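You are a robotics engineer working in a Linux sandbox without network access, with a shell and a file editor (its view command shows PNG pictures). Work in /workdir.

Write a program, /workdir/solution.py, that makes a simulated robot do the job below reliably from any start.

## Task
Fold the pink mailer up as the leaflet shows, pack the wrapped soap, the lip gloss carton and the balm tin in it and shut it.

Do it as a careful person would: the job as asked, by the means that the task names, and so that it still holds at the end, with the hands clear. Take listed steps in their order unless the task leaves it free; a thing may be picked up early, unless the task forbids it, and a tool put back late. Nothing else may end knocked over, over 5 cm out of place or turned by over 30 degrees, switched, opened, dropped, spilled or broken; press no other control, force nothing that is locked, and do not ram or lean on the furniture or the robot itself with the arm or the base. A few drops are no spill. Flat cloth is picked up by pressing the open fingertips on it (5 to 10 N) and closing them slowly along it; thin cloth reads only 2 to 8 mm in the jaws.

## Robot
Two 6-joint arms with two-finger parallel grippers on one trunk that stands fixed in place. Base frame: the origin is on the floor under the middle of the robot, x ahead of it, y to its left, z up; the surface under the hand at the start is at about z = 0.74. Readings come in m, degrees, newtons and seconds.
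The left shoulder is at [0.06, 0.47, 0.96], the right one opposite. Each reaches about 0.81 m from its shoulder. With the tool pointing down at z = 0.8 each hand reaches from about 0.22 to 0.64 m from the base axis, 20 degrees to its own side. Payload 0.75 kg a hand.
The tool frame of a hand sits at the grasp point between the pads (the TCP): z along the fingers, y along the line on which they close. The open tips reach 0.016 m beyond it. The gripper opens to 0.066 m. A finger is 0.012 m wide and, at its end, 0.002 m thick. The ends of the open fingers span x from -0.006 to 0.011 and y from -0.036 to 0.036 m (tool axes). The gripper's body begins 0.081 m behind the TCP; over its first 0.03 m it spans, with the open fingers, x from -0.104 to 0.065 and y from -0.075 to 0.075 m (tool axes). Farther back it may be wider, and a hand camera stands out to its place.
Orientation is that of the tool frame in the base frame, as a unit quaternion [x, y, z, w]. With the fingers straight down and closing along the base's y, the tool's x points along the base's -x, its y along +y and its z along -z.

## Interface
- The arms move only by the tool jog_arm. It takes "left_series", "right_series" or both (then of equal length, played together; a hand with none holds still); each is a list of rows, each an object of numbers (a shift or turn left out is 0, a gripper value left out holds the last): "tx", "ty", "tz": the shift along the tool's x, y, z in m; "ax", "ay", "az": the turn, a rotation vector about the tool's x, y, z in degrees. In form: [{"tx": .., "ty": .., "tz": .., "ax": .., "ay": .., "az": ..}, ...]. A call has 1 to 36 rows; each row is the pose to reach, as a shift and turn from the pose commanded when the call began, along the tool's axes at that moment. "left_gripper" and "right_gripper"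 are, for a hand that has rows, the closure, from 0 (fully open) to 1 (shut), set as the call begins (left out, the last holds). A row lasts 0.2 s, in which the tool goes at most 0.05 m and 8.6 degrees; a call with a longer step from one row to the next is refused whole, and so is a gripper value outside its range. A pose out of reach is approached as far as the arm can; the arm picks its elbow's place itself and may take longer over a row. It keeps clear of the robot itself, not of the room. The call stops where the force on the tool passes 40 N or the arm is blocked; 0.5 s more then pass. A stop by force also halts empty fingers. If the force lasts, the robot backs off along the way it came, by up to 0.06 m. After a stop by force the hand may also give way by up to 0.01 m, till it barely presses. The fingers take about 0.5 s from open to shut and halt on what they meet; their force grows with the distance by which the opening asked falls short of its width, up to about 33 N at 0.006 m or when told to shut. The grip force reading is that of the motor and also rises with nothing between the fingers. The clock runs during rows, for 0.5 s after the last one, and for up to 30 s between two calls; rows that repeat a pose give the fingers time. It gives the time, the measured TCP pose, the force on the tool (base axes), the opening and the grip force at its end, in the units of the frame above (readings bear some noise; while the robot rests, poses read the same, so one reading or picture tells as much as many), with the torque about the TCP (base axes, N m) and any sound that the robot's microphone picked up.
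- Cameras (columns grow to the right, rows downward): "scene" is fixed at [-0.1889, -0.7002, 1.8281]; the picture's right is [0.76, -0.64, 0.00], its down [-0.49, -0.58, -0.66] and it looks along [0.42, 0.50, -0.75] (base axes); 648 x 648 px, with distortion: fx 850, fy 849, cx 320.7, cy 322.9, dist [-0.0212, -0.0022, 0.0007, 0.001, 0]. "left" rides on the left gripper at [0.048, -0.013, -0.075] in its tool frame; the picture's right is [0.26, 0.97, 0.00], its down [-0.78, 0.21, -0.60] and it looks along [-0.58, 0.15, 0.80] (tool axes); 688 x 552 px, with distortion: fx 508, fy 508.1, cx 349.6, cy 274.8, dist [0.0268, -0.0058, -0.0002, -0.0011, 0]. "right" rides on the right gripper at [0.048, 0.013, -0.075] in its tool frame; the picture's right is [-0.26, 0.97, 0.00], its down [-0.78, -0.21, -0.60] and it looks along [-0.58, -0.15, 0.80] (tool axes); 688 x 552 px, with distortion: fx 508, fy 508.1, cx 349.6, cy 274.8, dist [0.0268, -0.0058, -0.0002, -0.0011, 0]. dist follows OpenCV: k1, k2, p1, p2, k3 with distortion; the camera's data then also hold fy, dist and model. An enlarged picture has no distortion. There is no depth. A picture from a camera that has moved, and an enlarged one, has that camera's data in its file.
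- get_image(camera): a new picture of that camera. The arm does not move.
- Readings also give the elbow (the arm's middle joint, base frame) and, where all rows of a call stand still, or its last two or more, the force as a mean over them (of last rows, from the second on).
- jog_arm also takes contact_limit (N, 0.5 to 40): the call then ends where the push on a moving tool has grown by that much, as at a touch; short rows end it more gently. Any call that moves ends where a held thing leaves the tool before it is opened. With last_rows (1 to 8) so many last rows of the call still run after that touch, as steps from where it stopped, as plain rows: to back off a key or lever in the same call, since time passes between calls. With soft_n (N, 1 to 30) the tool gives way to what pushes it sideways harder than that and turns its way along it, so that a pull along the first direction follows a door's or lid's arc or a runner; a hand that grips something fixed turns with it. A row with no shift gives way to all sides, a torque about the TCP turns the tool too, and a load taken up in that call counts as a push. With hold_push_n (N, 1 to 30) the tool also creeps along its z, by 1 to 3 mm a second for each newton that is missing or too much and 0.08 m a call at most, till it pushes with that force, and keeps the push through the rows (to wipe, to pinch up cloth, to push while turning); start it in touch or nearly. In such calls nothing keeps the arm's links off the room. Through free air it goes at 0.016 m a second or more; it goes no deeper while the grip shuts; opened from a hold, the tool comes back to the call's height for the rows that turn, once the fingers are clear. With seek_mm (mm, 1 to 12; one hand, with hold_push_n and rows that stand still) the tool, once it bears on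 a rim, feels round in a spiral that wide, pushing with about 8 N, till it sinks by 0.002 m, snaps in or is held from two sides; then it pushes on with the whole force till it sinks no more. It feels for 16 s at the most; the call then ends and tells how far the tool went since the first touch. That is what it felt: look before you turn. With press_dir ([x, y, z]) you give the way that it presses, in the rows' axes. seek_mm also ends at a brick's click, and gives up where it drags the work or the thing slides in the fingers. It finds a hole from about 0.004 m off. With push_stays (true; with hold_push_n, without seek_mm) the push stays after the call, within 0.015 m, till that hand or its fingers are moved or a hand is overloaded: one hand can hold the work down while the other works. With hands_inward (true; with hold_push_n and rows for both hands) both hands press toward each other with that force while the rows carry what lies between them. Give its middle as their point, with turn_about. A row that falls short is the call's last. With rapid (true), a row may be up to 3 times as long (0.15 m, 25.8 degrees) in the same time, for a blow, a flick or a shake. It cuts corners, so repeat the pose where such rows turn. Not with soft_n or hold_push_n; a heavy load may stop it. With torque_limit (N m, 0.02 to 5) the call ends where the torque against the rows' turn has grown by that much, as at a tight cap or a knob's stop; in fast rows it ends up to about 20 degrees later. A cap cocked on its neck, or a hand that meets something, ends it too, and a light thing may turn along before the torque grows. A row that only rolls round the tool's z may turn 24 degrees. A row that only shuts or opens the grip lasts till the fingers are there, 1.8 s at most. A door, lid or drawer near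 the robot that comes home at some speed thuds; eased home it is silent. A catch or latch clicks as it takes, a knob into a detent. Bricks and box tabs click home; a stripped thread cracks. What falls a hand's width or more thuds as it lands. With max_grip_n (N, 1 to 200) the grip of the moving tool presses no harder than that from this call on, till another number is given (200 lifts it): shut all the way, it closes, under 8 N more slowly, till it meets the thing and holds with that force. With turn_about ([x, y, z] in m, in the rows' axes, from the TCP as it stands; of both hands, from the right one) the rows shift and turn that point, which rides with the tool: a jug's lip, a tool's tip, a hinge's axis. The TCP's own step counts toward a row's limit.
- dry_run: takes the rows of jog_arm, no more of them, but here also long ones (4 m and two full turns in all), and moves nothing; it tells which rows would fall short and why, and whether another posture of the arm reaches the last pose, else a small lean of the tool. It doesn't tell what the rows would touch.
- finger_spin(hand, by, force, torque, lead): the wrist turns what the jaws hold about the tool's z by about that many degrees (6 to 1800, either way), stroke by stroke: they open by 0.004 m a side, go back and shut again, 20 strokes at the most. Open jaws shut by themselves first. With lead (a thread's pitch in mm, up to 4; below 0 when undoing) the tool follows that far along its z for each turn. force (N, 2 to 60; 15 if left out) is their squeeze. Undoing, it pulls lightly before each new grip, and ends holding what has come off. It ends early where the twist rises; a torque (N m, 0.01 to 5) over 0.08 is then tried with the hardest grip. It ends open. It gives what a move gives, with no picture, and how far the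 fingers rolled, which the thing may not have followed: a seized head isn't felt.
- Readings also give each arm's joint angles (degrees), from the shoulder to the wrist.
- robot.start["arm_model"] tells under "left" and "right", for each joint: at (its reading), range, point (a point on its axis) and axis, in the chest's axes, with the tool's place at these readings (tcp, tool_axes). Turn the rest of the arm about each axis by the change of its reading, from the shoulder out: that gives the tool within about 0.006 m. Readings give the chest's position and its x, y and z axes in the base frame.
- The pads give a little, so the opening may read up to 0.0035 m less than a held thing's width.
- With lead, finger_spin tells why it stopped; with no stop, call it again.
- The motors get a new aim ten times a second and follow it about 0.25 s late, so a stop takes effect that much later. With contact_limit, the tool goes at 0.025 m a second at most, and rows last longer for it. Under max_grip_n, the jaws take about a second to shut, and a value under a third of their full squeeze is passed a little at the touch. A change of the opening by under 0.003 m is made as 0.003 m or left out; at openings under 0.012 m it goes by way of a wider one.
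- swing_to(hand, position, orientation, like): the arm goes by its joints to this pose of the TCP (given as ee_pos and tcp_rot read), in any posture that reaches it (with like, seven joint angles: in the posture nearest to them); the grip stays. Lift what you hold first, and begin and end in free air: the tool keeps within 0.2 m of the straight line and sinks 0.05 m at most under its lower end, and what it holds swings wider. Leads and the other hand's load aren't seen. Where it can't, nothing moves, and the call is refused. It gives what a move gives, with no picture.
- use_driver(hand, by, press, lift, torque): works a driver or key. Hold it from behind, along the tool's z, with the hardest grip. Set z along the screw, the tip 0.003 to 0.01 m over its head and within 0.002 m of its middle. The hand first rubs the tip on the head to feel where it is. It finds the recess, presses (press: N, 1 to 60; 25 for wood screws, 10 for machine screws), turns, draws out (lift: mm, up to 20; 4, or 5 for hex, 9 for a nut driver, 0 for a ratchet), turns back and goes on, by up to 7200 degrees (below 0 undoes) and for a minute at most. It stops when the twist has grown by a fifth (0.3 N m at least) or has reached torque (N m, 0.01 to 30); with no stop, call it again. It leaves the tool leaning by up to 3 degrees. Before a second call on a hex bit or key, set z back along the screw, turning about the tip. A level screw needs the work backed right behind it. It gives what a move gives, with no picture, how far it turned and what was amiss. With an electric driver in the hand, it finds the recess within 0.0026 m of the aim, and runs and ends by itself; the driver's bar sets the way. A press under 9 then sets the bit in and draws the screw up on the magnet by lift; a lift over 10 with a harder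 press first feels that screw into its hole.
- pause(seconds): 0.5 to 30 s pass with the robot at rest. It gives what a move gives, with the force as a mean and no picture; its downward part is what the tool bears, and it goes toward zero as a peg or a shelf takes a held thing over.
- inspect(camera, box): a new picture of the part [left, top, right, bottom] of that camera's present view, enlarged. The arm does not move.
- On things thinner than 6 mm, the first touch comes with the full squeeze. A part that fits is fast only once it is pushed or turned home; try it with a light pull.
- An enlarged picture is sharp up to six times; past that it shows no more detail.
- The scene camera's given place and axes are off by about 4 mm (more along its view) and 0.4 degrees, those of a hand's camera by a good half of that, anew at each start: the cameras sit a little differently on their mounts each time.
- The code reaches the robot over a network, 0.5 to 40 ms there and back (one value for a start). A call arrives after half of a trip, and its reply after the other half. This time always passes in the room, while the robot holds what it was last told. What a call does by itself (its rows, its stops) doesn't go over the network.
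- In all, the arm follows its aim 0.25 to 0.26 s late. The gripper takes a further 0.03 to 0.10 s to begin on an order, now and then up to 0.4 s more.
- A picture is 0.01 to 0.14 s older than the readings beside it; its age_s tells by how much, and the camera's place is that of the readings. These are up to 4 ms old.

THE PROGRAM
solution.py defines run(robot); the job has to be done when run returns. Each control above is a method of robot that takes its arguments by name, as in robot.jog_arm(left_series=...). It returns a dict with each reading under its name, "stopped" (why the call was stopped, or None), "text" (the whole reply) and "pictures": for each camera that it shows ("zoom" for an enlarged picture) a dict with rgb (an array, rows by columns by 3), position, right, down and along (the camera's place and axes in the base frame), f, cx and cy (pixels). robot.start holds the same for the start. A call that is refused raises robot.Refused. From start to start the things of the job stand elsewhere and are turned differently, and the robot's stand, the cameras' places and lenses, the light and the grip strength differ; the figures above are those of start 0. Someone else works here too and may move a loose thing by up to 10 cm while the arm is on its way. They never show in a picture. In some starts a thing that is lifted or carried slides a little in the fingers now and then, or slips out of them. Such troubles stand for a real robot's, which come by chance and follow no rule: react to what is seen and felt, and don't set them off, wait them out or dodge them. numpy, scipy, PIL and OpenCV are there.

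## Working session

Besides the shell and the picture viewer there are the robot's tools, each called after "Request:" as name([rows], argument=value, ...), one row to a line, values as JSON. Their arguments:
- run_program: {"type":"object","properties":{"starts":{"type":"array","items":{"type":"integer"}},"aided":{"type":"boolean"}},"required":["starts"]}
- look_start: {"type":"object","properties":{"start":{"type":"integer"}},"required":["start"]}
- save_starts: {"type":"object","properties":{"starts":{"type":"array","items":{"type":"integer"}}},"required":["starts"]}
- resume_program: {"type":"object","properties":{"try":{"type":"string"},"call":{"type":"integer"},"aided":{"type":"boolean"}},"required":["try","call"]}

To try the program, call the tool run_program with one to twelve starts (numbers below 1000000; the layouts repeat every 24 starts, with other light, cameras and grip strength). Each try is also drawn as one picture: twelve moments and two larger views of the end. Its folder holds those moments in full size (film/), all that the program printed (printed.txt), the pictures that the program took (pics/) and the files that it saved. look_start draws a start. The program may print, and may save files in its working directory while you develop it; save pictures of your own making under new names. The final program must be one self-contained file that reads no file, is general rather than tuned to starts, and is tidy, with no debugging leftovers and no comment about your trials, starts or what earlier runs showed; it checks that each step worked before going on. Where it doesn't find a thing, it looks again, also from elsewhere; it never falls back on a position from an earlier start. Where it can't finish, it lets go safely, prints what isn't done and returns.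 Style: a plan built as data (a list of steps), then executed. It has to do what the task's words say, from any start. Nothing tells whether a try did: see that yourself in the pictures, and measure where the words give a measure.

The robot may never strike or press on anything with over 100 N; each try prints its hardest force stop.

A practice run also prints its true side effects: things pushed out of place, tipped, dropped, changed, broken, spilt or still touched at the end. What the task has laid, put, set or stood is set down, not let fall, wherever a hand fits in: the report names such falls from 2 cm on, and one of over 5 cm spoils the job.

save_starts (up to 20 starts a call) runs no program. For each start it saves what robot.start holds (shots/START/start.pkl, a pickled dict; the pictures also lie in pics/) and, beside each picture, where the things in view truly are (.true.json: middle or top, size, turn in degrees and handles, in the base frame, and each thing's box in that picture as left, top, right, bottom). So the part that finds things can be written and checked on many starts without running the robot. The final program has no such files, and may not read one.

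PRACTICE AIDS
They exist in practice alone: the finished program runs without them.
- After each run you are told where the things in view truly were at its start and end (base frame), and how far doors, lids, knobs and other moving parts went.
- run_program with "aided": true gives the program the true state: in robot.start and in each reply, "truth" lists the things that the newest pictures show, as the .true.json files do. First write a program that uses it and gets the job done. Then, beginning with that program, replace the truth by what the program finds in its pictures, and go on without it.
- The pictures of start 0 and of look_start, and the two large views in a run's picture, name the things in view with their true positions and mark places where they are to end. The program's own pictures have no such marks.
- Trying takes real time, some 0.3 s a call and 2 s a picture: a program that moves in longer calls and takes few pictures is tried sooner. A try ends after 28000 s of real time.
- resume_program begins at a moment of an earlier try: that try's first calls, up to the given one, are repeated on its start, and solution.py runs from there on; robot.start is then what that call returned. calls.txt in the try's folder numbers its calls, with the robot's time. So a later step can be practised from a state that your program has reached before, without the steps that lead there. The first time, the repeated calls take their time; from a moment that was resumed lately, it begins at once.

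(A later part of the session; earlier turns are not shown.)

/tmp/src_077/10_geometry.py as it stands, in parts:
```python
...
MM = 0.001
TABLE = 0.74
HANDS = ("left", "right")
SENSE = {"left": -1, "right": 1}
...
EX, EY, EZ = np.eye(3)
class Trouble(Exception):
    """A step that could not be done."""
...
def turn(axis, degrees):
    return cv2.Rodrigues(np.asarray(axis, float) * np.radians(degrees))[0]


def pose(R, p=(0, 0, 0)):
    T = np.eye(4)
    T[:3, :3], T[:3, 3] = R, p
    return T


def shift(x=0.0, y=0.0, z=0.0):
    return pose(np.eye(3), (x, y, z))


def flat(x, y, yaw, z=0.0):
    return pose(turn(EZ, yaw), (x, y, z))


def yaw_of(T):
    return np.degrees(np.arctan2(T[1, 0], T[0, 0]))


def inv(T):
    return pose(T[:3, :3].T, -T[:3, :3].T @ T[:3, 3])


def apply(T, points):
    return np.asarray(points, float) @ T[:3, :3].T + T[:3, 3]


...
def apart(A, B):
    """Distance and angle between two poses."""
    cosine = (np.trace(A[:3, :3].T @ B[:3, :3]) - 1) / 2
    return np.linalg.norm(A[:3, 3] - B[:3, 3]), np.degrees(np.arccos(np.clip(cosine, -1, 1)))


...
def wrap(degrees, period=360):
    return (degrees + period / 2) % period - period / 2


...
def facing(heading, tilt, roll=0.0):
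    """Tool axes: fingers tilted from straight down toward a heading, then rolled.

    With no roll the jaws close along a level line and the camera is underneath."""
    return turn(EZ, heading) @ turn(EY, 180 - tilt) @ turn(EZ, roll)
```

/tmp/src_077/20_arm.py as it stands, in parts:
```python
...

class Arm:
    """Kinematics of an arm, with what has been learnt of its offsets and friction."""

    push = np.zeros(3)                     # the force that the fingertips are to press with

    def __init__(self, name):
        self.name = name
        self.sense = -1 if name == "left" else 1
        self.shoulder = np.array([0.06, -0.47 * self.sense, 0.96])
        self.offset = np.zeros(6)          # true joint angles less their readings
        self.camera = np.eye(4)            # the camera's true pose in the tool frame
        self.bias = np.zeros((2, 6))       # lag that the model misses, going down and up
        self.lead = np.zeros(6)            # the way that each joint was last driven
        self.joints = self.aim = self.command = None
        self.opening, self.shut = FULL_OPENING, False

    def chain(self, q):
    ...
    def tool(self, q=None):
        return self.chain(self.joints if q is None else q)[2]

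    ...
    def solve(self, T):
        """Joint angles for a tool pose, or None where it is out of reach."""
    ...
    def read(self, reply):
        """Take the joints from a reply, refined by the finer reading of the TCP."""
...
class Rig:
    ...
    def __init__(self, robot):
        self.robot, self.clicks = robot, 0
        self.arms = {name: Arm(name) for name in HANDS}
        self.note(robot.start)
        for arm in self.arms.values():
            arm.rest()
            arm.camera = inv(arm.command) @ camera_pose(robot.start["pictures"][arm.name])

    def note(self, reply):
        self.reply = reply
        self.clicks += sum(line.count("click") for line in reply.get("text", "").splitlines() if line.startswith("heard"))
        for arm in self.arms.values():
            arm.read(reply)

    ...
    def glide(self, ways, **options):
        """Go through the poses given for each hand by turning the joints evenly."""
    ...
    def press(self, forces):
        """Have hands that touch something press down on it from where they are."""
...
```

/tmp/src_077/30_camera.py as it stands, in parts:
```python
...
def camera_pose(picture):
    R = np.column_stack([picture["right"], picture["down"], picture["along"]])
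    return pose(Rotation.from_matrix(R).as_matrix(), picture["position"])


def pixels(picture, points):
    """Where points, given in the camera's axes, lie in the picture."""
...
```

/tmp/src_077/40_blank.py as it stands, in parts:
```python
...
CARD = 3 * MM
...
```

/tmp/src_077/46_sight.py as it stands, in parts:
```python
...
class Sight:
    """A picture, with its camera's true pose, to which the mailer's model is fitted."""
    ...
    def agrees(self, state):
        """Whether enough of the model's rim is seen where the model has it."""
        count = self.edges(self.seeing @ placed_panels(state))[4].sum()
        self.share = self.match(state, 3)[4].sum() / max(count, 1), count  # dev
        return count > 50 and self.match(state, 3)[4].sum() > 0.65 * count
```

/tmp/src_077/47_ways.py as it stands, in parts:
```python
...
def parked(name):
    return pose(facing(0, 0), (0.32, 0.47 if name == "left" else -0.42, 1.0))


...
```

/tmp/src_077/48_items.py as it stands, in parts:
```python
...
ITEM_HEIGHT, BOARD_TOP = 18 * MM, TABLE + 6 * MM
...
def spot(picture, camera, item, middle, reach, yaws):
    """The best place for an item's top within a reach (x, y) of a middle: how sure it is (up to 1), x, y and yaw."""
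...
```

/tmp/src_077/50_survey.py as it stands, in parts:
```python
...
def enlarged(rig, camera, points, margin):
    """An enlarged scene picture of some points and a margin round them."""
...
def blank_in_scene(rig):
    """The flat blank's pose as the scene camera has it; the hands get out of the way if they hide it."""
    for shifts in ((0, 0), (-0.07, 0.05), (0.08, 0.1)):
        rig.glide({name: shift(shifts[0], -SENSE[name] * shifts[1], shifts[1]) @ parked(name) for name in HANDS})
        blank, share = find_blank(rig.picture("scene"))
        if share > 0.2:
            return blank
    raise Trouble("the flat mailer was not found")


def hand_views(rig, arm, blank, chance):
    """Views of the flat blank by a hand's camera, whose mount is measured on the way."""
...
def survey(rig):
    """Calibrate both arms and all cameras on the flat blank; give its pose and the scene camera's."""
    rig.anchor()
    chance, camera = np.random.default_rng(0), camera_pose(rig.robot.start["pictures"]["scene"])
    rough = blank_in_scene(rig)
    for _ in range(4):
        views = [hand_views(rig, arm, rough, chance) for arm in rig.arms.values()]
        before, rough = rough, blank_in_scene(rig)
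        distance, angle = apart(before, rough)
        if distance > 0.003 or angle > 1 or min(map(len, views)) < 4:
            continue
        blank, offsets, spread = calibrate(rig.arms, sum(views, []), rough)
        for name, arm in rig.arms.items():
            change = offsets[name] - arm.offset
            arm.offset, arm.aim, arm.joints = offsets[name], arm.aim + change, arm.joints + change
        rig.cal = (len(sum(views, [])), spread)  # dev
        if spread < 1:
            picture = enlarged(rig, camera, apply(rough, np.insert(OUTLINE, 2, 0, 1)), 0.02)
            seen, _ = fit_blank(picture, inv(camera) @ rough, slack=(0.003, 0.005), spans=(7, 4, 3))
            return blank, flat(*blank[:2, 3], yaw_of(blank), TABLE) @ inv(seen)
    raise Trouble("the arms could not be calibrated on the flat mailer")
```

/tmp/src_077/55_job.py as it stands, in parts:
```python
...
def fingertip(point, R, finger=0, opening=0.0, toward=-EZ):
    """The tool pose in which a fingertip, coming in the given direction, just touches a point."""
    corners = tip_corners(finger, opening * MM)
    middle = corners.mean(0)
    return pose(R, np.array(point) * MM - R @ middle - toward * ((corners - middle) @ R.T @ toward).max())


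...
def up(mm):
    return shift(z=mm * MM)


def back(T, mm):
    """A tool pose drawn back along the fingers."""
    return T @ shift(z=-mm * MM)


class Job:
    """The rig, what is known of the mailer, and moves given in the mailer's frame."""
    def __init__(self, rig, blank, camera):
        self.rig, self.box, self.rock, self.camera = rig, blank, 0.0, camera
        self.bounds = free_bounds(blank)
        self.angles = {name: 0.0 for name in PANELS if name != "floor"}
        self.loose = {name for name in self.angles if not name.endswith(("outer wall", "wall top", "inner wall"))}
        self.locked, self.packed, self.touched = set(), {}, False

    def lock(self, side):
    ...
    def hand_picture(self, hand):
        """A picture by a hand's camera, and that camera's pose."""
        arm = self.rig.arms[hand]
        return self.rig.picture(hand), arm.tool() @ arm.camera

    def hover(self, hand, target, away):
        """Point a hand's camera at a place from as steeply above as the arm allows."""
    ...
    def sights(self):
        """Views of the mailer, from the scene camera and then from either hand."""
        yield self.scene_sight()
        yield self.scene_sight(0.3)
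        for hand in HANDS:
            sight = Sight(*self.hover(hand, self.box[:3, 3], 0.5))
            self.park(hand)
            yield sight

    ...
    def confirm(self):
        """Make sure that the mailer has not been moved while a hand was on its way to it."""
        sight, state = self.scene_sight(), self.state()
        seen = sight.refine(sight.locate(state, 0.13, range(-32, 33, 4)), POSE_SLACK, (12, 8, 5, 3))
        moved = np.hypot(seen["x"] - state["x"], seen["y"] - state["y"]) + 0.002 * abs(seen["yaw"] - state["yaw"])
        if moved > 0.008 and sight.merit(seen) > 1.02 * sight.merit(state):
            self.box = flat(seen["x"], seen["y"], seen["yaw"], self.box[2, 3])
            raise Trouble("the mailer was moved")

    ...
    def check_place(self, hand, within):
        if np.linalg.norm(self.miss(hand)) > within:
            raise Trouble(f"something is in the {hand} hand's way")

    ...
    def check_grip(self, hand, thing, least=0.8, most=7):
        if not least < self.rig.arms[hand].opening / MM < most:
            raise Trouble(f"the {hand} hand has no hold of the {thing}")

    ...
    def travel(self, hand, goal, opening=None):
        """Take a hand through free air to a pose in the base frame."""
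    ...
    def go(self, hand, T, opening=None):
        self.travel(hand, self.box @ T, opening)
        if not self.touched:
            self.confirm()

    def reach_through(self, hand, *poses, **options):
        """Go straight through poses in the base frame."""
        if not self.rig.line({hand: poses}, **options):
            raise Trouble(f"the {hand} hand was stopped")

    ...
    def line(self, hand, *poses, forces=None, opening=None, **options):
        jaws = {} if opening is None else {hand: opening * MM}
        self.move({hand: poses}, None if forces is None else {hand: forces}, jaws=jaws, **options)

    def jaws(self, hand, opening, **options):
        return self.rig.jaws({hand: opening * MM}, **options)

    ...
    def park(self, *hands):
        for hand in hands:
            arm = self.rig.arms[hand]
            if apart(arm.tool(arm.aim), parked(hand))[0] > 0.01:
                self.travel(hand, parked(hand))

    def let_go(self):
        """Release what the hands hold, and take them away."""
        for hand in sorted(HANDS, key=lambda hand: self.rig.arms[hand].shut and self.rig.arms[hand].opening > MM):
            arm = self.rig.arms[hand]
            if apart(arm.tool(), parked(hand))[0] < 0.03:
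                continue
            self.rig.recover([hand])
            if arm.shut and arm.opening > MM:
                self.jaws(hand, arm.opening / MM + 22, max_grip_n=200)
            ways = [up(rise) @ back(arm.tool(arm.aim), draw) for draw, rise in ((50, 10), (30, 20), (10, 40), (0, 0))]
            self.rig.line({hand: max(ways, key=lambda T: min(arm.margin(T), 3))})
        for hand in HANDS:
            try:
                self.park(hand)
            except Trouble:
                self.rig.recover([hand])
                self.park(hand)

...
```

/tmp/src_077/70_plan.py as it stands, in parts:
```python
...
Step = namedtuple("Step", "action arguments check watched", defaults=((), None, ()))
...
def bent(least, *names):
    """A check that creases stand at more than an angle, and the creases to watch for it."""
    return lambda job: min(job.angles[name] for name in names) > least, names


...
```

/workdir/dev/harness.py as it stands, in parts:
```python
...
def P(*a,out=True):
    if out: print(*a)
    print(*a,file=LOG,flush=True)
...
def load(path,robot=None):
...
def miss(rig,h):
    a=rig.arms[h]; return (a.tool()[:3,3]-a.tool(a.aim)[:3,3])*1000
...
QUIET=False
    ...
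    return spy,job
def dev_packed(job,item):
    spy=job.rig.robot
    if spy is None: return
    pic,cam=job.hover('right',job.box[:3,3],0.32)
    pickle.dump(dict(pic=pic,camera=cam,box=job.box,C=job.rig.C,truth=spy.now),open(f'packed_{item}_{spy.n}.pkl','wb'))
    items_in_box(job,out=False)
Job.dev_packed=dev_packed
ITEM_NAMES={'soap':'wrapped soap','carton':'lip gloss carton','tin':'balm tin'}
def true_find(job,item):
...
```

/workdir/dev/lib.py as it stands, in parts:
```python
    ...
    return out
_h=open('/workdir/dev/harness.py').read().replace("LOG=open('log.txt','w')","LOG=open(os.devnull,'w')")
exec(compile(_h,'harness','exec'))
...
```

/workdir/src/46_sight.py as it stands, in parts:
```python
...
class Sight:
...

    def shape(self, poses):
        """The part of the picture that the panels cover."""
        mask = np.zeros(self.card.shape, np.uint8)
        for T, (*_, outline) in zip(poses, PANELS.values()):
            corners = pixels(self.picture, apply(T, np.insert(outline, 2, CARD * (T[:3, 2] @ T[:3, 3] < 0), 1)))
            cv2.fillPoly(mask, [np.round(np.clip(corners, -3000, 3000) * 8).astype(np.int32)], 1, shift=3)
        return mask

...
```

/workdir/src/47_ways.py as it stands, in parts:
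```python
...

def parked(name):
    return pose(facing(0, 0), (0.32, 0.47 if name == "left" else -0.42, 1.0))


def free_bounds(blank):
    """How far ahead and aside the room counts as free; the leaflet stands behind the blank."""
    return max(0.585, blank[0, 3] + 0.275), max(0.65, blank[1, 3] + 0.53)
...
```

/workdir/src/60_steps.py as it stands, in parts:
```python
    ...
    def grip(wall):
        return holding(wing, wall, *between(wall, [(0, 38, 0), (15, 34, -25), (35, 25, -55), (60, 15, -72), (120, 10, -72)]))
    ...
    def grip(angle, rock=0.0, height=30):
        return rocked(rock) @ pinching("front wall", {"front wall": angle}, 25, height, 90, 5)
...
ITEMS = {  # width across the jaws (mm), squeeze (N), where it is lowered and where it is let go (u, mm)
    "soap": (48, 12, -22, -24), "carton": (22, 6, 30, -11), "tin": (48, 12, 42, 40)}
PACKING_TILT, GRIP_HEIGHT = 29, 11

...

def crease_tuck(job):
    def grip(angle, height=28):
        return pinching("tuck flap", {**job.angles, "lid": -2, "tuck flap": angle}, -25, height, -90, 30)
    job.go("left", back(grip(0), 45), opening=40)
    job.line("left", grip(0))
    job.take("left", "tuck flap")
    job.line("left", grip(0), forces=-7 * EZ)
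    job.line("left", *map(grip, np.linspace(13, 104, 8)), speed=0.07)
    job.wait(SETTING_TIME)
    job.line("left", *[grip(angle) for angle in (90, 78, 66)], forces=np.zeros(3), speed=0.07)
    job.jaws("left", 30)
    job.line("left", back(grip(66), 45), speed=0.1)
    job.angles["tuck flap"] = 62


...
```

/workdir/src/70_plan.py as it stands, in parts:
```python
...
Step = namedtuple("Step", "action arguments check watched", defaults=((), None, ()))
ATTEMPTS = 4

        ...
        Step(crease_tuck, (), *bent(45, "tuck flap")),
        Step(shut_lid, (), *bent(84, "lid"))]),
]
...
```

View /tmp/m.png

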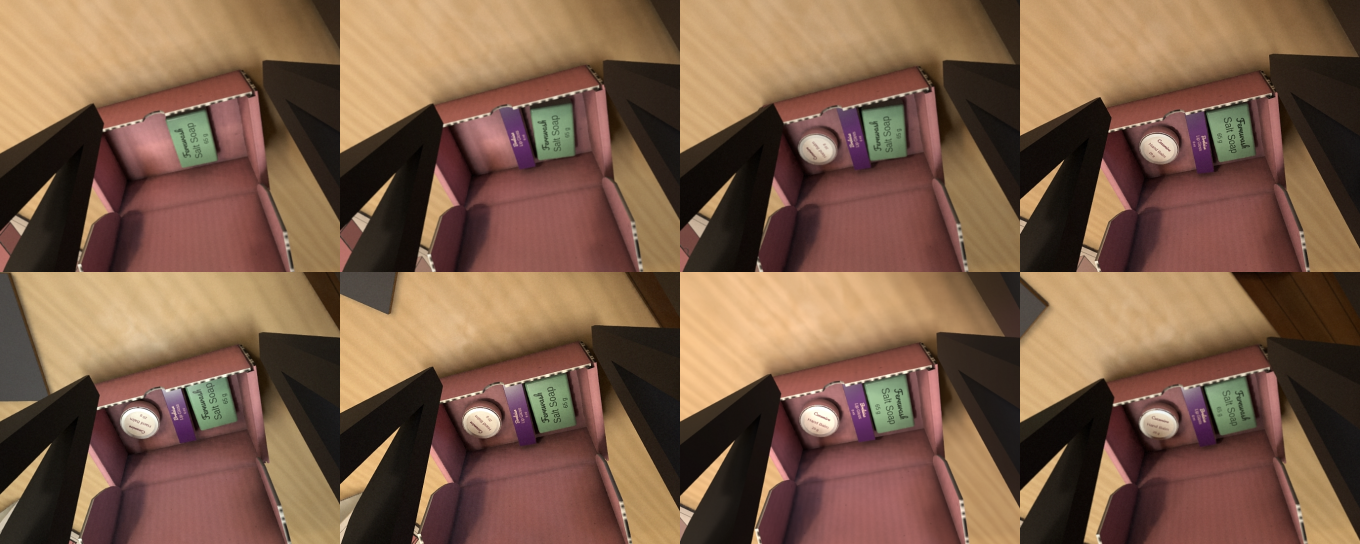

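```bash
cd /workdir; python3 - <<'EOF'
def rep(a,b,n=1):
    global s
    assert s.count(a)==n,(a,s.count(a))
    s=s.replace(a,b)
p='src/60_steps.py'; s=open(p).read()
a=s.index('PACKING_TILT, GRIP'); b=s.index('def crease_tuck')
s=s[:a]+'''PACKING_TILT, GRIP_HEIGHT = 29, 9


def item_views(job):
    """Pictures of the board and the table round it, from the scene camera and then from the right hand's."""
    corners = np.array([(x, y, BOARD_TOP) for x in (0.22, 0.68) for y in (-0.5, 0.03)])
    yield enlarged(job.rig, job.camera, corners, 0.02), job.camera
    for x, y in ((0.42, -0.22), (0.33, -0.12), (0.52, -0.15), (0.45, -0.38)):
        yield job.hover("right", np.array([x, y, BOARD_TOP]), 0.33)


def find_item(job, item):
    """An item's place and yaw outside the mailer."""
    best = (0,)
    for view in item_views(job):
        best = max(best, spot(*view, item, np.array([0.45, -0.24, BOARD_TOP + ITEM_HEIGHT]), (0.26, 0.3), range(0, 180, 6)))
        job.note(f"found {item} {np.array(best) * (100, 1000, 1000, 1)}")
        if best[0] > 0.74:
            break
    if best[0] < 0.6:
        raise Trouble(f"the {item} was not found")
    return best[1:]


def look_inside(job):
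    """Note which items lie in the mailer."""
    view, middle = job.hover("right", job.box[:3, 3], 0.32), apply(job.box, (0, 0, CARD + ITEM_HEIGHT))
    for item in ITEMS:
        sure, x, y, _ = spot(*view, item, middle, (0.08, 0.08), range(0, 180, 6))
        if sure > 0.5 and (abs(apply(inv(job.box), (x, y, 0))[:2]) < (0.075, 0.05)).all():
            job.packed.add(item)
    job.dev_packed(view)  # dev


def reach_item(job, item):
    """Put the right hand's fingers round an item, steering by its camera; give the hand's pose there."""
    arm = job.rig.arms["right"]
    x, y, yaw = find_item(job, item)

    def grasp(heading, tilt):
        return flat(x, y, heading, TABLE) @ fingertip((4, 0, GRIP_HEIGHT), facing(0, tilt))

    def merit(heading, tilt):
        T = grasp(heading, tilt)
        margin = min(16, *map(arm.margin, (T, back(T, 75) @ shift(0.02), up(85) @ T)))
        return margin + tilt / 3 - abs(wrap(heading - yaw, 180)) / 15 - abs(arm.solve(T)[5]) / 40 if margin > 0 else -99
    headings = yaw + (np.arange(0, 360, 15) if item == "tin" else np.array([0, 180]))
    heading, tilt = max(((h, t) for h in headings for t in PACKING_TILT - np.array([0, 7, 14, 21])), key=lambda way: merit(*way))
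    job.travel("right", back(grasp(heading, tilt), 75) @ shift(0.02), opening=66)
    for look in range(5):
        before, top = grasp(heading, tilt), np.array([x, y, BOARD_TOP + ITEM_HEIGHT])
        sure, x, y, heading = spot(*job.hand_picture("right"), item, top, (0.045, 0.045), heading + np.r_[0, -30:31:2])
        job.note(f"close {item} {sure:.2f} {x*1000:.0f} {y*1000:.0f} {heading:.0f}")
        if sure < 0.5:
            raise Trouble(f"the {item} is no longer where it was")
        if look and apart(before, grasp(heading, tilt))[0] < 0.008:
            break
        job.reach_through("right", back(grasp(heading, tilt), 35), free=True)
    job.reach_through("right", back(grasp(heading, tilt), 35), jaws={"right": (ITEMS[item][0] + 15) * MM}, wait=2)
    job.reach_through("right", grasp(heading, tilt))
    job.check_place("right", 8)
    return grasp(heading, tilt)


def pack(job, item):
    """Carry an item into the mailer, slide it up against those before it and let it go."""
    width, squeeze, lowered, left_at = ITEMS[item]

    def inside(u, height, v=5):
        return fingertip((u, v, GRIP_HEIGHT + 1 + height), turn(EY, -u / 3.6) @ facing(90, PACKING_TILT))

    def check_hold():
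        job.check_grip("right", item, width - 7, width + 5)
    if item in job.lifted:
        look_inside(job)
        if item in job.packed:
            return
    grasp = reach_item(job, item)
    job.grip("right", squeeze)
    job.dev_held(item, grasp, "gripped")  # dev
    check_hold()
    job.lifted.add(item)
    job.reach_through("right", up(30) @ grasp)
    check_hold()
    job.rig.glide({"right": [up(85) @ grasp, job.box @ inside(0, 90, -30)]})
    job.dev_held(item, grasp, "over")  # dev
    check_hold()
    job.line("right", inside(lowered, 80), inside(lowered, 3), speed=0.04)
    job.dev_held(item, grasp, "down")  # dev
    check_hold()
    if job.miss("right")[2] < 9:
        job.line("right", inside(left_at, 0), speed=0.04)
    else:
        left_at = lowered
        job.rig.press({"right": 0})
    job.note("lowered")
    job.jaws("right", width + 7, max_grip_n=200)
    job.line("right", inside(left_at, 30), inside(left_at / 2, 80), speed=0.08)
    look_inside(job)


'''+s[b:]
open(p,'w').write(s)

p='src/55_job.py'; s=open(p).read()
rep('''        self.locked, self.packed, self.touched = set(), {}, False
''','''        self.locked, self.lifted, self.packed, self.touched = set(), set(), set(), False
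''')
rep('''            sight = Sight(*self.hover(hand, self.box[:3, 3], 0.5))
''','''            sight = Sight(*self.hover(hand, self.box[:3, 3], 0.5))
            sight.ignore_fingers(self.rig.arms[hand].camera)
''')
rep("moved > 0.008 and sight.merit(seen) > 1.02 *","moved > 0.018 and sight.merit(seen) > 1.04 *")
rep('''arm.tool(arm.aim), parked(hand))[0] > 0.01:
                self.travel(hand, parked(hand))''','''arm.tool(arm.aim), arm.home)[0] > 0.01:
                self.travel(hand, arm.home)''')
rep("apart(arm.tool(), parked(hand))[0] < 0.03","apart(arm.tool(), arm.home)[0] < 0.03")
open(p,'w').write(s)

p='src/46_sight.py'; s=open(p).read()
rep('''    def shape(self, poses):
''','''    def ignore_fingers(self, mount):
        """Leave out the open fingers before a hand's camera."""
        for side in (-1, 1):
            corners = np.array([(x, side * y, z) for z, xs, ys in ((18, (-4, 10), (31, 38)), (-35, (-24, 22), (35, 60))) for x in xs for y in ys])
            outline = np.clip(pixels(self.picture, apply(inv(mount), corners * MM)), -3000, 3000).astype(np.int32)
            cv2.fillConvexPoly(self.free, cv2.convexHull(outline), 0)

    def shape(self, poses):
''')
open(p,'w').write(s)

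p='src/20_arm.py'; s=open(p).read()
rep('''        self.joints = self.aim = self.command = None
''','''        self.joints = self.aim = self.command = None
        self.home = parked(name)           # where the hand waits
''')
rep('''class Arm:
''','''def parked(name):
    return pose(facing(0, 0), (0.32, 0.47 if name == "left" else -0.42, 1.0))


class Arm:
''')
rep('''            arm.camera = inv(arm.command) @ camera_pose(robot.start["pictures"][arm.name])
''','''            arm.camera = inv(arm.command) @ camera_pose(robot.start["pictures"][arm.name])
        if robot.start["pictures"]["scene"]["position"][1] > 0.4:    # keep out of a view from the left
            self.arms["left"].home = pose(facing(-62, 0), (0.18, 0.23, 1.03))
''')
open(p,'w').write(s)
p='src/47_ways.py'; s=open(p).read()
rep('''def parked(name):
    return pose(facing(0, 0), (0.32, 0.47 if name == "left" else -0.42, 1.0))


''','')
open(p,'w').write(s)
p='src/50_survey.py'; s=open(p).read()
rep('''        rig.glide({name: shift(shifts[0], -SENSE[name] * shifts[1], shifts[1]) @ parked(name) for name in HANDS})
''','''        rig.glide({arm.name: shift(shifts[0], -arm.sense * shifts[1], shifts[1]) @ arm.home for arm in rig.arms.values()})
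''')
rep('''        views = [hand_views(''','''        rig.glide({name: parked(name) for name in HANDS})
        views = [hand_views(''')
open(p,'w').write(s)
p='src/70_plan.py'; s=open(p).read()
rep("ATTEMPTS = 4","ATTEMPTS = 6")
rep('''Step(shut_lid, (), *bent(84, "lid"))''','''Step(shut_lid, (), *bent(80, "lid", "tuck flap"))''')
open(p,'w').write(s)

p='dev/harness.py'; s=open(p).read()
a=s.index('def dev_packed'); b=s.index('ITEM_NAMES=')
s=s[:a]+'''def dev_packed(job,view):
    spy=job.rig.robot
    if spy is None: return
    pickle.dump(dict(pic=view[0],camera=view[1],box=job.box,C=job.rig.C,truth=spy.now),open(f'packed_{spy.n}.pkl','wb'))
    P(f'#{spy.n} PACKED',sorted(job.packed),*[f"{k}{(apply(inv(job.box)@job.rig.C,spy.now[n]['centre'])*1000).round()}{wrap(spy.now[n]['yaw']-yaw_of(job.box)-90,180):.0f}/{spy.now[n]['tilt']}" for k,n in ITEM_NAMES.items() if n in spy.now and k in job.lifted],out=not QUIET)
Job.dev_packed=dev_packed
def dev_held(job,item,grasp,tag):
    spy=job.rig.robot
    if spy is None: return
    arm=job.rig.arms['right']; pic,cam=job.hand_picture('right'); G=grasp@inv(fingertip((4,0,GRIP_HEIGHT),grasp[:3,:3]))
    s,x,y,yaw=spot(pic,grasp@arm.camera,item,np.array([*grasp[:2,3],BOARD_TOP+ITEM_HEIGHT]),(0.04,0.04),[yaw_of(grasp)])
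    t=spy.now.get(ITEM_NAMES[item]); rel=(apply(inv(arm.tool())@job.rig.C,t['centre'])*1000).round() if t else None
    pickle.dump(dict(pic=pic,mount=arm.camera,grasp=grasp,rel=rel,t=t),open(f'held_{item}_{tag}_{spy.n}.pkl','wb'))
    P(f'#{spy.n} HELD',item,tag,f'{s:.2f}',(turn(EZ,180-yaw_of(grasp))[:2,:2]@(np.array([x,y])-grasp[:2,3])*1000).round(),'true',rel,t and t['tilt'],f'op{arm.opening*1000:.0f}',job.miss('right').round(),out=not QUIET)
Job.dev_held=dev_held
'''+s[b:]
open(p,'w').write(s)
EOF
cat > /tmp/c.py <<'EOF'
exec(open('/workdir/dev/lib.py').read())
d=pickle.load(open('runs/077_start6/look_0115.pkl','rb')); spy,job=None,load('077_start6/ck_1.pkl')
S=Sight(d['pic'],d['camera']); S.ignore_fingers(job.rig.arms['left'].camera)
img=d['pic']['rgb'][:,:,::-1].copy(); img[S.free==0,1]=120; cv2.imwrite('/tmp/m.png',img); print(S.agrees(d['after']),S.share)
EOF
python3 /tmp/c.py; dev/mk.sh < /tmp/full.py
```

```text
True (np.float64(0.9871794871794872), np.int64(156))
```

View /tmp/m.png

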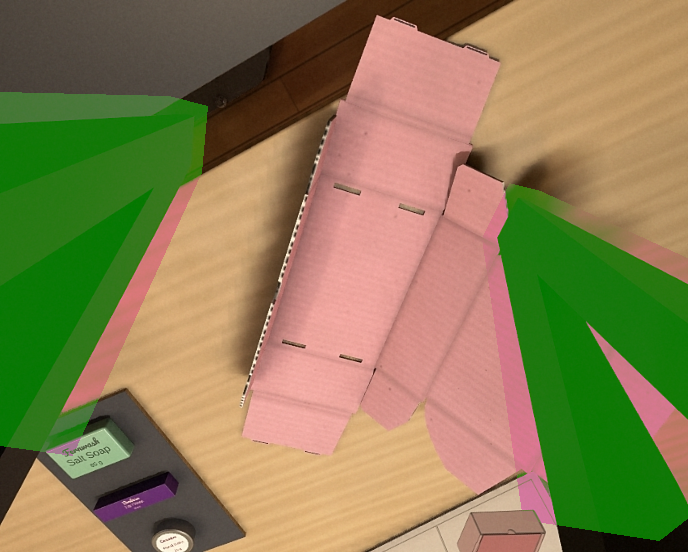

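Request:
run_program(starts=[7,8,9,10,11,12,13,14,15,16,17,18], aided=true)

```text
start 7: the program ran to its end; ended at 1063 s after 465 calls; force stops 0; side effects: none; picture: runs/078_start7/film.png
truly, at the start (base frame, m): pink mailer middle [0.384, 0.16, 0.741], turned -77.0 degrees; wrapped soap middle [0.448, -0.159, 0.755], turned 28.0 degrees; pink mailer inside top [0.388, 0.161, 0.743], turned -77.0 degrees; lip gloss carton middle [0.487, -0.234, 0.755], turned 28.0 degrees; balm tin middle [0.525, -0.305, 0.754], turned 28.0 degrees; project board middle [0.487, -0.234, 0.743], turned 28.0 degrees; pink mailer right inner wall middle [0.428, -0.029, 0.741], turned to 0.0 degrees (shut 90.0, open 0.0); pink mailer front wall middle [0.296, 0.14, 0.741], turned to 0.0 degrees (shut 90.0, open 0.0); pink mailer right wall top middle [0.421, 0.005, 0.741], turned to 0.0 degrees (shut 90.0, open 0.0); pink mailer right front ear middle [0.324, 0.027, 0.741], turned to -0.0 degrees (shut 90.0, open 0.0); pink mailer right outer wall middle [0.413, 0.039, 0.741], turned to -0.0 degrees (shut 90.0, open 0.0); pink mailer left front ear middle [0.27, 0.253, 0.741], turned to -0.0 degrees (shut 90.0, open 0.0); pink mailer back wall middle [0.472, 0.181, 0.741], turned to -0.0 degrees (shut 90.0, open 0.0); pink mailer left outer wall middle [0.355, 0.282, 0.741], turned to -0.0 degrees (shut 90.0, open 0.0); pink mailer right back ear middle [0.497, 0.068, 0.741], turned to 0.0 degrees (shut 90.0, open 0.0); pink mailer left wall top middle [0.347, 0.316, 0.741], turned to 0.0 degrees (shut 90.0, open 0.0)
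truly, at the end (base frame, m): pink mailer middle [0.286, -0.017, 0.741], turned -41.0 degrees; wrapped soap middle [0.246, 0.019, 0.752], turned 48.0 degrees; pink mailer left lid wing middle [0.243, 0.058, 0.859], turned to 92.0 degrees (shut 90.0, open 0.0); pink mailer tuck flap middle [0.298, -0.003, 0.927], turned to 65.1 degrees (shut 90.0, open 0.0); pink mailer left wall top middle [0.217, 0.042, 0.805], turned to 81.0 degrees (shut 90.0, open 0.0); pink mailer lid middle [0.32, 0.023, 0.862], turned to 7.8 degrees (shut 90.0, open 0.0); pink mailer left back ear middle [0.239, 0.067, 0.772], turned to 89.5 degrees (shut 90.0, open 0.0); pink mailer left outer wall middle [0.215, 0.044, 0.773], turned to 89.6 degrees (shut 90.0, open 0.0); pink mailer left inner wall middle [0.22, 0.039, 0.775], turned to 98.3 degrees (shut 90.0, open 0.0); pink mailer back wall middle [0.324, 0.028, 0.773], turned to 89.3 degrees (shut 90.0, open 0.0); project board middle [0.488, -0.234, 0.743], turned 28.0 degrees; pillow mist middle [0.386, -0.72, 0.786], turned -90.0 degrees; pink mailer front wall middle [0.247, -0.062, 0.773], turned to 90.0 degrees (shut 90.0, open 0.0); pink mailer right outer wall middle [0.356, -0.078, 0.773], turned to 89.6 degrees (shut 90.0, open 0.0)
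truly, parts that move: pink mailer right inner wall turns from 90 (shut) to 0 (open) degrees: 0 at the start, 0 to 107.2 on the way, 85.6 at the end; pink mailer front wall turns from 90 (shut) to 0 (open) degrees: 0 at the start, -0.1 to 138 on the way, 90 at the end; pink mailer right wall top turns from 90 (shut) to 0 (open) degrees: 0 at the start, 0 to 95.1 on the way, 93.8 at the end; pink mailer right front ear turns from 90 (shut) to 0 (open) degrees: -0 at the start, -4.7 to 146.8 on the way, 89.5 at the end; pink mailer right outer wall turns from 90 (shut) to 0 (open) degrees: -0 at the start, -0.2 to 90.5 on the way, 89.6 at the end; pink mailer left front ear turns from 90 (shut) to 0 (open) degrees: -0 at the start, -4.7 to 152.2 on the way, 89.5 at the end; pink mailer back wall turns from 90 (shut) to 0 (open) degrees: -0 at the start, -0.2 to 143.4 on the way, 89.3 at the end; pink mailer left outer wall turns from 90 (shut) to 0 (open) degrees: -0 at the start, -0 to 90.5 on the way, 89.6 at the end
Trouble: shut lid did not come out right.
soap [-54.   2.  12.] 89 0
carton [-12.   2.  12.] 90 0
tin [45.  1. 11.] 134 0
#465 end ([0.286, -0.017, 0.741], -41.0, 0) bw=89 l=8 lbe=90 lfe=90 liw=98 llwi=92 low=90 lwto=81 tuf=65

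start 8: the program ran to its end; ended at 1060 s after 467 calls; force stops 0; side effects: none; picture: runs/078_start8/film.png
truly, at the start (base frame, m): pink mailer middle [0.32, 0.16, 0.741], turned -73.0 degrees; wrapped soap middle [0.311, -0.167, 0.755], turned 88.0 degrees; pink mailer inside top [0.323, 0.161, 0.743], turned -73.0 degrees; lip gloss carton middle [0.396, -0.169, 0.755], turned 88.0 degrees; balm tin middle [0.476, -0.171, 0.754], turned 88.0 degrees; project board middle [0.396, -0.169, 0.743], turned 88.0 degrees; pink mailer right outer wall middle [0.357, 0.041, 0.741], turned to -0.0 degrees (shut 90.0, open 0.0); pink mailer back wall middle [0.406, 0.187, 0.741], turned to -0.0 degrees (shut 90.0, open 0.0); pink mailer front wall middle [0.233, 0.133, 0.741], turned to 0.0 degrees (shut 90.0, open 0.0); pink mailer right back ear middle [0.439, 0.075, 0.741], turned to 0.0 degrees (shut 90.0, open 0.0); pink mailer right wall top middle [0.367, 0.007, 0.741], turned to 0.0 degrees (shut 90.0, open 0.0); pink mailer right front ear middle [0.269, 0.023, 0.741], turned to -0.0 degrees (shut 90.0, open 0.0); pink mailer right inner wall middle [0.377, -0.025, 0.741], turned to 0.0 degrees (shut 90.0, open 0.0); pink mailer left outer wall middle [0.283, 0.279, 0.741], turned to -0.0 degrees (shut 90.0, open 0.0); pink mailer lid middle [0.491, 0.213, 0.741], turned to -0.0 degrees (shut 90.0, open 0.0); pink mailer left back ear middle [0.37, 0.297, 0.741], turned to 0.0 degrees (shut 90.0, open 0.0)
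truly, at the end (base frame, m): pink mailer middle [0.322, 0.042, 0.741], turned -25.0 degrees; wrapped soap middle [0.288, 0.08, 0.752], turned 65.0 degrees; pink mailer inside top [0.324, 0.046, 0.743], turned -25.0 degrees; lip gloss carton middle [0.319, 0.054, 0.752], turned 65.0 degrees; balm tin middle [0.378, 0.052, 0.751], turned 154.0 degrees; project board middle [0.396, -0.169, 0.743], turned 88.0 degrees; pillow mist middle [0.386, -0.72, 0.786], turned -90.0 degrees; pink mailer left lid wing middle [0.253, 0.105, 0.858], turned to 71.9 degrees (shut 90.0, open 0.0); pink mailer lid middle [0.343, 0.086, 0.861], turned to 9.7 degrees (shut 90.0, open 0.0); pink mailer tuck flap middle [0.327, 0.053, 0.925], turned to 64.7 degrees (shut 90.0, open 0.0); pink mailer left back ear middle [0.255, 0.11, 0.772], turned to 89.5 degrees (shut 90.0, open 0.0); pink mailer back wall middle [0.348, 0.095, 0.773], turned to 90.3 degrees (shut 90.0, open 0.0); pink mailer left wall top middle [0.241, 0.081, 0.804], turned to 94.5 degrees (shut 90.0, open 0.0)
truly, parts that move: pink mailer right outer wall turns from 90 (shut) to 0 (open) degrees: -0 at the start, -0.1 to 90.5 on the way, 89.7 at the end; pink mailer back wall turns from 90 (shut) to 0 (open) degrees: -0 at the start, -0 to 144.5 on the way, 90.3 at the end; pink mailer front wall turns from 90 (shut) to 0 (open) degrees: 0 at the start, -0.2 to 138.5 on the way, 89.9 at the end; pink mailer right back ear turns from 90 (shut) to 0 (open) degrees: 0 at the start, -19 to 145.6 on the way, 89.5 at the end; pink mailer right wall top turns from 90 (shut) to 0 (open) degrees: 0 at the start, -0.1 to 91.2 on the way, 79.7 at the end; pink mailer right front ear turns from 90 (shut) to 0 (open) degrees: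 -0 at the start, -5.5 to 146.4 on the way, 89.5 at the end; pink mailer right inner wall turns from 90 (shut) to 0 (open) degrees: 0 at the start, 0 to 101.7 on the way, 99.6 at the end; pink mailer left outer wall turns from 90 (shut) to 0 (open) degrees: -0 at the start, -0 to 90.4 on the way, 89.6 at the end
Trouble: shut lid did not come out right.
Trouble: the left hand has no hold of the tuck flap.
Trouble: the left hand has no hold of the tuck flap.
Trouble: the left hand has no hold of the tuck flap.
Trouble: the left hand has no hold of the tuck flap.
Trouble: the left hand has no hold of the tuck flap.
GAVE UP 12 shut the lid 463 it failed again and again
soap [-47.  20.  12.] 90 0
carton [-8. 10. 12.] 90 0
tin [46. 33. 11.] 179 0
#467 end ([0.322, 0.042, 0.741], -25.0, 0) bw=90 l=10 lbe=90 llwi=72 lwto=94 tuf=65

start 9: the program ran to its end; ended at 920 s after 425 calls; force stops 0; side effects: none; picture: runs/078_start9/film.png
truly, at the start (base frame, m): pink mailer middle [0.357, 0.155, 0.741], turned -78.0 degrees; wrapped soap middle [0.314, -0.269, 0.755], turned 53.0 degrees; pink mailer inside top [0.361, 0.156, 0.743], turned -78.0 degrees; lip gloss carton middle [0.381, -0.32, 0.755], turned 53.0 degrees; balm tin middle [0.445, -0.369, 0.754], turned 53.0 degrees; project board middle [0.381, -0.32, 0.743], turned 53.0 degrees; pink mailer right front ear middle [0.294, 0.023, 0.741], turned to -0.0 degrees (shut 90.0, open 0.0); pink mailer front wall middle [0.269, 0.136, 0.741], turned to 0.0 degrees (shut 90.0, open 0.0); pink mailer right outer wall middle [0.384, 0.033, 0.741], turned to -0.0 degrees (shut 90.0, open 0.0); pink mailer right wall top middle [0.391, -0.001, 0.741], turned to 0.0 degrees (shut 90.0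, open 0.0); pink mailer right inner wall middle [0.398, -0.034, 0.741], turned to 0.0 degrees (shut 90.0, open 0.0); pink mailer right back ear middle [0.469, 0.061, 0.741], turned to 0.0 degrees (shut 90.0, open 0.0); pink mailer back wall middle [0.446, 0.174, 0.741], turned to -0.0 degrees (shut 90.0, open 0.0); pink mailer left front ear middle [0.245, 0.25, 0.741], turned to -0.0 degrees (shut 90.0, open 0.0); pink mailer left outer wall middle [0.331, 0.277, 0.741], turned to -0.0 degrees (shut 90.0, open 0.0); pink mailer left wall top middle [0.323, 0.312, 0.741], turned to 0.0 degrees (shut 90.0, open 0.0)
truly, at the end (base frame, m): pink mailer middle [0.37, 0.098, 0.741], turned -27.0 degrees; wrapped soap middle [0.351, 0.114, 0.752], turned 62.0 degrees; pink mailer inside top [0.372, 0.102, 0.743], turned -27.0 degrees; lip gloss carton middle [0.381, -0.32, 0.755], turned 53.0 degrees; balm tin middle [0.445, -0.369, 0.754], turned 53.0 degrees; project board middle [0.381, -0.32, 0.743], turned 53.0 degrees; pink mailer tuck flap middle [0.399, 0.155, 0.947], turned to 1.1 degrees (shut 90.0, open 0.0); pink mailer left lid wing middle [0.313, 0.169, 0.863], turned to 88.5 degrees (shut 90.0, open 0.0); pink mailer lid middle [0.398, 0.153, 0.862], turned to -1.0 degrees (shut 90.0, open 0.0); pink mailer left back ear middle [0.304, 0.168, 0.772], turned to 89.5 degrees (shut 90.0, open 0.0); pink mailer left wall top middle [0.289, 0.138, 0.805], turned to 79.9 degrees (shut 90.0, open 0.0); pink mailer back wall middle [0.397, 0.151, 0.773], turned to 89.3 degrees (shut 90.0, open 0.0); pink mailer left outer wall middle [0.286, 0.14, 0.773], turned to 89.6 degrees (shut 90.0, open 0.0); pink mailer left inner wall middle [0.293, 0.137, 0.775],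 turned to 99.4 degrees (shut 90.0, open 0.0); pink mailer right lid wing middle [0.459, 0.097, 0.863], turned to 94.3 degrees (shut 90.0, open 0.0)
truly, parts that move: pink mailer right front ear turns from 90 (shut) to 0 (open) degrees: -0 at the start, -4.1 to 145.5 on the way, 89.5 at the end; pink mailer front wall turns from 90 (shut) to 0 (open) degrees: 0 at the start, 0 to 137.6 on the way, 89.5 at the end; pink mailer right outer wall turns from 90 (shut) to 0 (open) degrees: -0 at the start, -0.1 to 90.4 on the way, 89.7 at the end; pink mailer right wall top turns from 90 (shut) to 0 (open) degrees: 0 at the start, 0 to 80.3 on the way, 78.5 at the end; pink mailer right inner wall turns from 90 (shut) to 0 (open) degrees: 0 at the start, 0 to 108.7 on the way, 100.7 at the end; pink mailer right back ear turns from 90 (shut) to 0 (open) degrees: 0 at the start, -13.7 to 146 on the way, 89.5 at the end; pink mailer back wall turns from 90 (shut) to 0 (open) degrees: -0 at the start, -0.1 to 142.6 on the way, 89.3 at the end; pink mailer left front ear turns from 90 (shut) to 0 (open) degrees: -0 at the start, -4.1 to 151.6 on the way, 89.5 at the end
Trouble: something is in the right hand's way.
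Trouble: the carton is no longer where it was.
Trouble: the carton is no longer where it was.
Trouble: the carton is no longer where it was.
Trouble: the carton is no longer where it was.
Trouble: the carton is no longer where it was.
Trouble: the carton is no longer where it was.
GAVE UP 10 pack the lip gloss carton 421 it failed again and again
soap [-24.   6.  12.] 89 0
carton [ 200. -367.   15.] 80 0
tin [ 279. -382.   14.] 80 0
#425 end ([0.37, 0.098, 0.741], -27.0, 0) bw=89 l=-1 lbe=90 liw=99 llwi=88 low=90 lwto=80 rlwi=94 tuf=1

start 10: the program ran to its end; ended at 1052 s after 446 calls; force stops 0; side effects: none; picture: runs/078_start10/film.png
truly, at the start (base frame, m): pink mailer middle [0.323, 0.198, 0.741], turned -59.0 degrees; wrapped soap middle [0.316, -0.311, 0.755], turned 111.0 degrees; pink mailer inside top [0.327, 0.2, 0.743], turned -59.0 degrees; lip gloss carton middle [0.395, -0.28, 0.755], turned 111.0 degrees; balm tin middle [0.47, -0.251, 0.754], turned 111.0 degrees; pink mailer right outer wall middle [0.388, 0.092, 0.741], turned to -0.0 degrees (shut 90.0, open 0.0); pink mailer right back ear middle [0.46, 0.146, 0.741], turned to 0.0 degrees (shut 90.0, open 0.0); pink mailer right wall top middle [0.406, 0.062, 0.741], turned to 0.0 degrees (shut 90.0, open 0.0); pink mailer back wall middle [0.4, 0.245, 0.741], turned to -0.0 degrees (shut 90.0, open 0.0); pink mailer right inner wall middle [0.424, 0.033, 0.741], turned to 0.0 degrees (shut 90.0, open 0.0); project board middle [0.395, -0.28, 0.743], turned 111.0 degrees; pink mailer right front ear middle [0.308, 0.053, 0.741], turned to -0.0 degrees (shut 90.0, open 0.0); pink mailer front wall middle [0.246, 0.151, 0.741], turned to 0.0 degrees (shut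 90.0, open 0.0); pink mailer right lid wing middle [0.532, 0.202, 0.741], turned to 0.0 degrees (shut 90.0, open 0.0); pink mailer lid middle [0.476, 0.292, 0.741], turned to -0.0 degrees (shut 90.0, open 0.0); pink mailer left back ear middle [0.339, 0.344, 0.741], turned to 0.0 degrees (shut 90.0, open 0.0)
truly, at the end (base frame, m): pink mailer middle [0.352, 0.099, 0.741], turned -27.0 degrees; pink mailer left wall top middle [0.272, 0.14, 0.805], turned to 85.6 degrees (shut 90.0, open 0.0); pink mailer left outer wall middle [0.269, 0.142, 0.773], turned to 89.6 degrees (shut 90.0, open 0.0); pink mailer left lid wing middle [0.28, 0.137, 0.779], turned to 92.9 degrees (shut 90.0, open 0.0); pink mailer left back ear middle [0.287, 0.169, 0.771], turned to 89.5 degrees (shut 90.0, open 0.0); pink mailer left inner wall middle [0.275, 0.139, 0.774], turned to 93.8 degrees (shut 90.0, open 0.0); project board middle [0.395, -0.28, 0.743], turned 111.0 degrees; pink mailer lid middle [0.352, 0.099, 0.802], turned to 91.2 degrees (shut 90.0, open 0.0); pink mailer back wall middle [0.379, 0.151, 0.773], turned to 91.1 degrees (shut 90.0, open 0.0); pink mailer tuck flap middle [0.326, 0.049, 0.772], turned to 88.4 degrees (shut 90.0, open 0.0); pink mailer front wall middle [0.324, 0.046, 0.773], turned to 89.3 degrees (shut 90.0, open 0.0); pink mailer right wall top middle [0.432, 0.057, 0.805], turned to 79.6 degrees (shut 90.0, open 0.0); pillow mist middle [0.386, -0.72, 0.786], turned -90.0 degrees; pink mailer right lid wing middle [0.424, 0.062, 0.779], turned to 91.3 degrees (shut 90.0, open 0.0); pink mailer right inner wall middle [0.428, 0.059, 0.775], turned to 99.7 degrees (shut 90.0, open 0.0); pink mailer right outer wall middle [0.435, 0.056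, 0.773], turned to 89.7 degrees (shut 90.0, open 0.0)
truly, parts that move: pink mailer right outer wall turns from 90 (shut) to 0 (open) degrees: -0 at the start, -0 to 90.5 on the way, 89.7 at the end; pink mailer right back ear turns from 90 (shut) to 0 (open) degrees: 0 at the start, -19.7 to 146.5 on the way, 89.5 at the end; pink mailer right wall top turns from 90 (shut) to 0 (open) degrees: 0 at the start, -0.1 to 99.3 on the way, 79.6 at the end; pink mailer back wall turns from 90 (shut) to 0 (open) degrees: -0 at the start, -0 to 144.8 on the way, 91.1 at the end; pink mailer right inner wall turns from 90 (shut) to 0 (open) degrees: 0 at the start, 0 to 105.2 on the way, 99.7 at the end; pink mailer right front ear turns from 90 (shut) to 0 (open) degrees: -0 at the start, -5 to 146.8 on the way, 89.5 at the end; pink mailer front wall turns from 90 (shut) to 0 (open) degrees: 0 at the start, 0 to 138.2 on the way, 89.3 at the end; pink mailer right lid wing turns from 90 (shut) to 0 (open) degrees: 0 at the start, 0 to 153.9 on the way, 91.3 at the end
Trouble: shut lid did not come out right.
soap [-51.   2.  12.] 91 0
carton [-13.   2.  12.] 88 0
tin [43.  3. 11.] -144 0
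#446 end ([0.352, 0.099, 0.741], -27.0, 0) bw=91 fw=89 l=91 lbe=90 lfe=90 liw=94 llwi=93 low=90 lwto=86 tuf=88

start 11: the program ran to its end; ended at 1030 s after 452 calls; force stops 0; side effects: none; picture: runs/078_start11/film.png
truly, at the start (base frame, m): pink mailer middle [0.411, 0.129, 0.741], turned -59.0 degrees; wrapped soap middle [0.376, -0.249, 0.755], turned 81.0 degrees; pink mailer inside top [0.414, 0.131, 0.743], turned -59.0 degrees; lip gloss carton middle [0.459, -0.263, 0.755], turned 81.0 degrees; balm tin middle [0.538, -0.275, 0.754], turned 81.0 degrees; project board middle [0.459, -0.263, 0.743], turned 81.0 degrees; pink mailer front wall middle [0.333, 0.082, 0.741], turned to 0.0 degrees (shut 90.0, open 0.0); pink mailer left front ear middle [0.274, 0.182, 0.741], turned to -0.0 degrees (shut 90.0, open 0.0); pink mailer right front ear middle [0.395, -0.016, 0.741], turned to -0.0 degrees (shut 90.0, open 0.0); pink mailer left outer wall middle [0.346, 0.236, 0.741], turned to -0.0 degrees (shut 90.0, open 0.0); pink mailer right outer wall middle [0.475, 0.022, 0.741], turned to -0.0 degrees (shut 90.0, open 0.0); pink mailer right inner wall middle [0.511, -0.037, 0.741], turned to 0.0 degrees (shut 90.0, open 0.0); pink mailer left wall top middle [0.328, 0.266, 0.741], turned to 0.0 degrees (shut 90.0, open 0.0); pink mailer right wall top middle [0.494, -0.007, 0.741], turned to 0.0 degrees (shut 90.0, open 0.0); pink mailer back wall middle [0.488, 0.176, 0.741], turned to -0.0 degrees (shut 90.0, open 0.0); pink mailer left inner wall middle [0.31, 0.295, 0.741], turned to 0.0 degrees (shut 90.0, open 0.0)
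truly, at the end (base frame, m): pink mailer middle [0.379, 0.105, 0.741], turned -27.0 degrees; project board middle [0.46, -0.263, 0.743], turned 81.0 degrees; pink mailer left back ear middle [0.314, 0.175, 0.771], turned to 89.5 degrees (shut 90.0, open 0.0); pink mailer left wall top middle [0.299, 0.146, 0.805], turned to 80.0 degrees (shut 90.0, open 0.0); pillow mist middle [0.436, -0.72, 0.786], turned -90.0 degrees; pink mailer left outer wall middle [0.296, 0.148, 0.773], turned to 89.6 degrees (shut 90.0, open 0.0); pink mailer left lid wing middle [0.306, 0.143, 0.779], turned to 89.1 degrees (shut 90.0, open 0.0); pink mailer left inner wall middle [0.302, 0.145, 0.775], turned to 99.3 degrees (shut 90.0, open 0.0); pink mailer back wall middle [0.406, 0.157, 0.773], turned to 91.2 degrees (shut 90.0, open 0.0); pink mailer lid middle [0.379, 0.105, 0.802], turned to 91.1 degrees (shut 90.0, open 0.0)
truly, parts that move: pink mailer front wall turns from 90 (shut) to 0 (open) degrees: 0 at the start, 0 to 137.4 on the way, 89.2 at the end; pink mailer left front ear turns from 90 (shut) to 0 (open) degrees: -0 at the start, -3.7 to 150.4 on the way, 89.5 at the end; pink mailer right front ear turns from 90 (shut) to 0 (open) degrees: -0 at the start, -3.7 to 145.5 on the way, 89.5 at the end; pink mailer left outer wall turns from 90 (shut) to 0 (open) degrees: -0 at the start, -0 to 90.4 on the way, 89.6 at the end; pink mailer right outer wall turns from 90 (shut) to 0 (open) degrees: -0 at the start, -0.1 to 90.5 on the way, 89.6 at the end; pink mailer right inner wall turns from 90 (shut) to 0 (open) degrees: 0 at the start, 0 to 103 on the way, 99 at the end; pink mailer left wall top turns from 90 (shut) to 0 (open) degrees: 0 at the start, 0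 to 98.7 on the way, 80 at the end; pink mailer right wall top turns from 90 (shut) to 0 (open) degrees: 0 at the start, 0 to 89.6 on the way, 80.3 at the end
Trouble: fold ears did not come out right.
soap [-54.   2.  12.] 89 0
carton [-14.   4.  12.] 83 0
tin [42.  3. 11.] -175 0
#452 end ([0.379, 0.105, 0.741], -27.0, 0) bw=91 l=91 lbe=90 lfe=90 liw=99 llwi=89 low=90 lwto=80

start 12: the program ran to its end; ended at 193 s after 85 calls; force stops 0; side effects: none; picture: runs/078_start12/film.png
truly, at the start (base frame, m): pink mailer middle [0.287, 0.268, 0.741], turned -61.0 degrees; wrapped soap middle [0.372, -0.256, 0.755], turned -158.0 degrees; pink mailer inside top [0.29, 0.27, 0.743], turned -61.0 degrees; lip gloss carton middle [0.34, -0.178, 0.755], turned -158.0 degrees; balm tin middle [0.31, -0.103, 0.754], turned -158.0 degrees; project board middle [0.34, -0.178, 0.743], turned -158.0 degrees; pink mailer right outer wall middle [0.348, 0.159, 0.741], turned to -0.0 degrees (shut 90.0, open 0.0); pink mailer right back ear middle [0.421, 0.211, 0.741], turned to 0.0 degrees (shut 90.0, open 0.0); pink mailer right wall top middle [0.365, 0.129, 0.741], turned to 0.0 degrees (shut 90.0, open 0.0); pink mailer back wall middle [0.366, 0.313, 0.741], turned to -0.0 degrees (shut 90.0, open 0.0); pink mailer right inner wall middle [0.382, 0.099, 0.741], turned to 0.0 degrees (shut 90.0, open 0.0); pink mailer right front ear middle [0.266, 0.123, 0.741], turned to -0.0 degrees (shut 90.0, open 0.0); pink mailer right lid wing middle [0.495, 0.265, 0.741], turned to 0.0 degrees (shut 90.0, open 0.0); pink mailer front wall middle [0.208, 0.223, 0.741], turned to 0.0 degrees (shut 90.0, open 0.0); pink mailer lid middle [0.443, 0.356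, 0.741], turned to -0.0 degrees (shut 90.0, open 0.0); pink mailer left back ear middle [0.307, 0.413, 0.741], turned to 0.0 degrees (shut 90.0, open 0.0)
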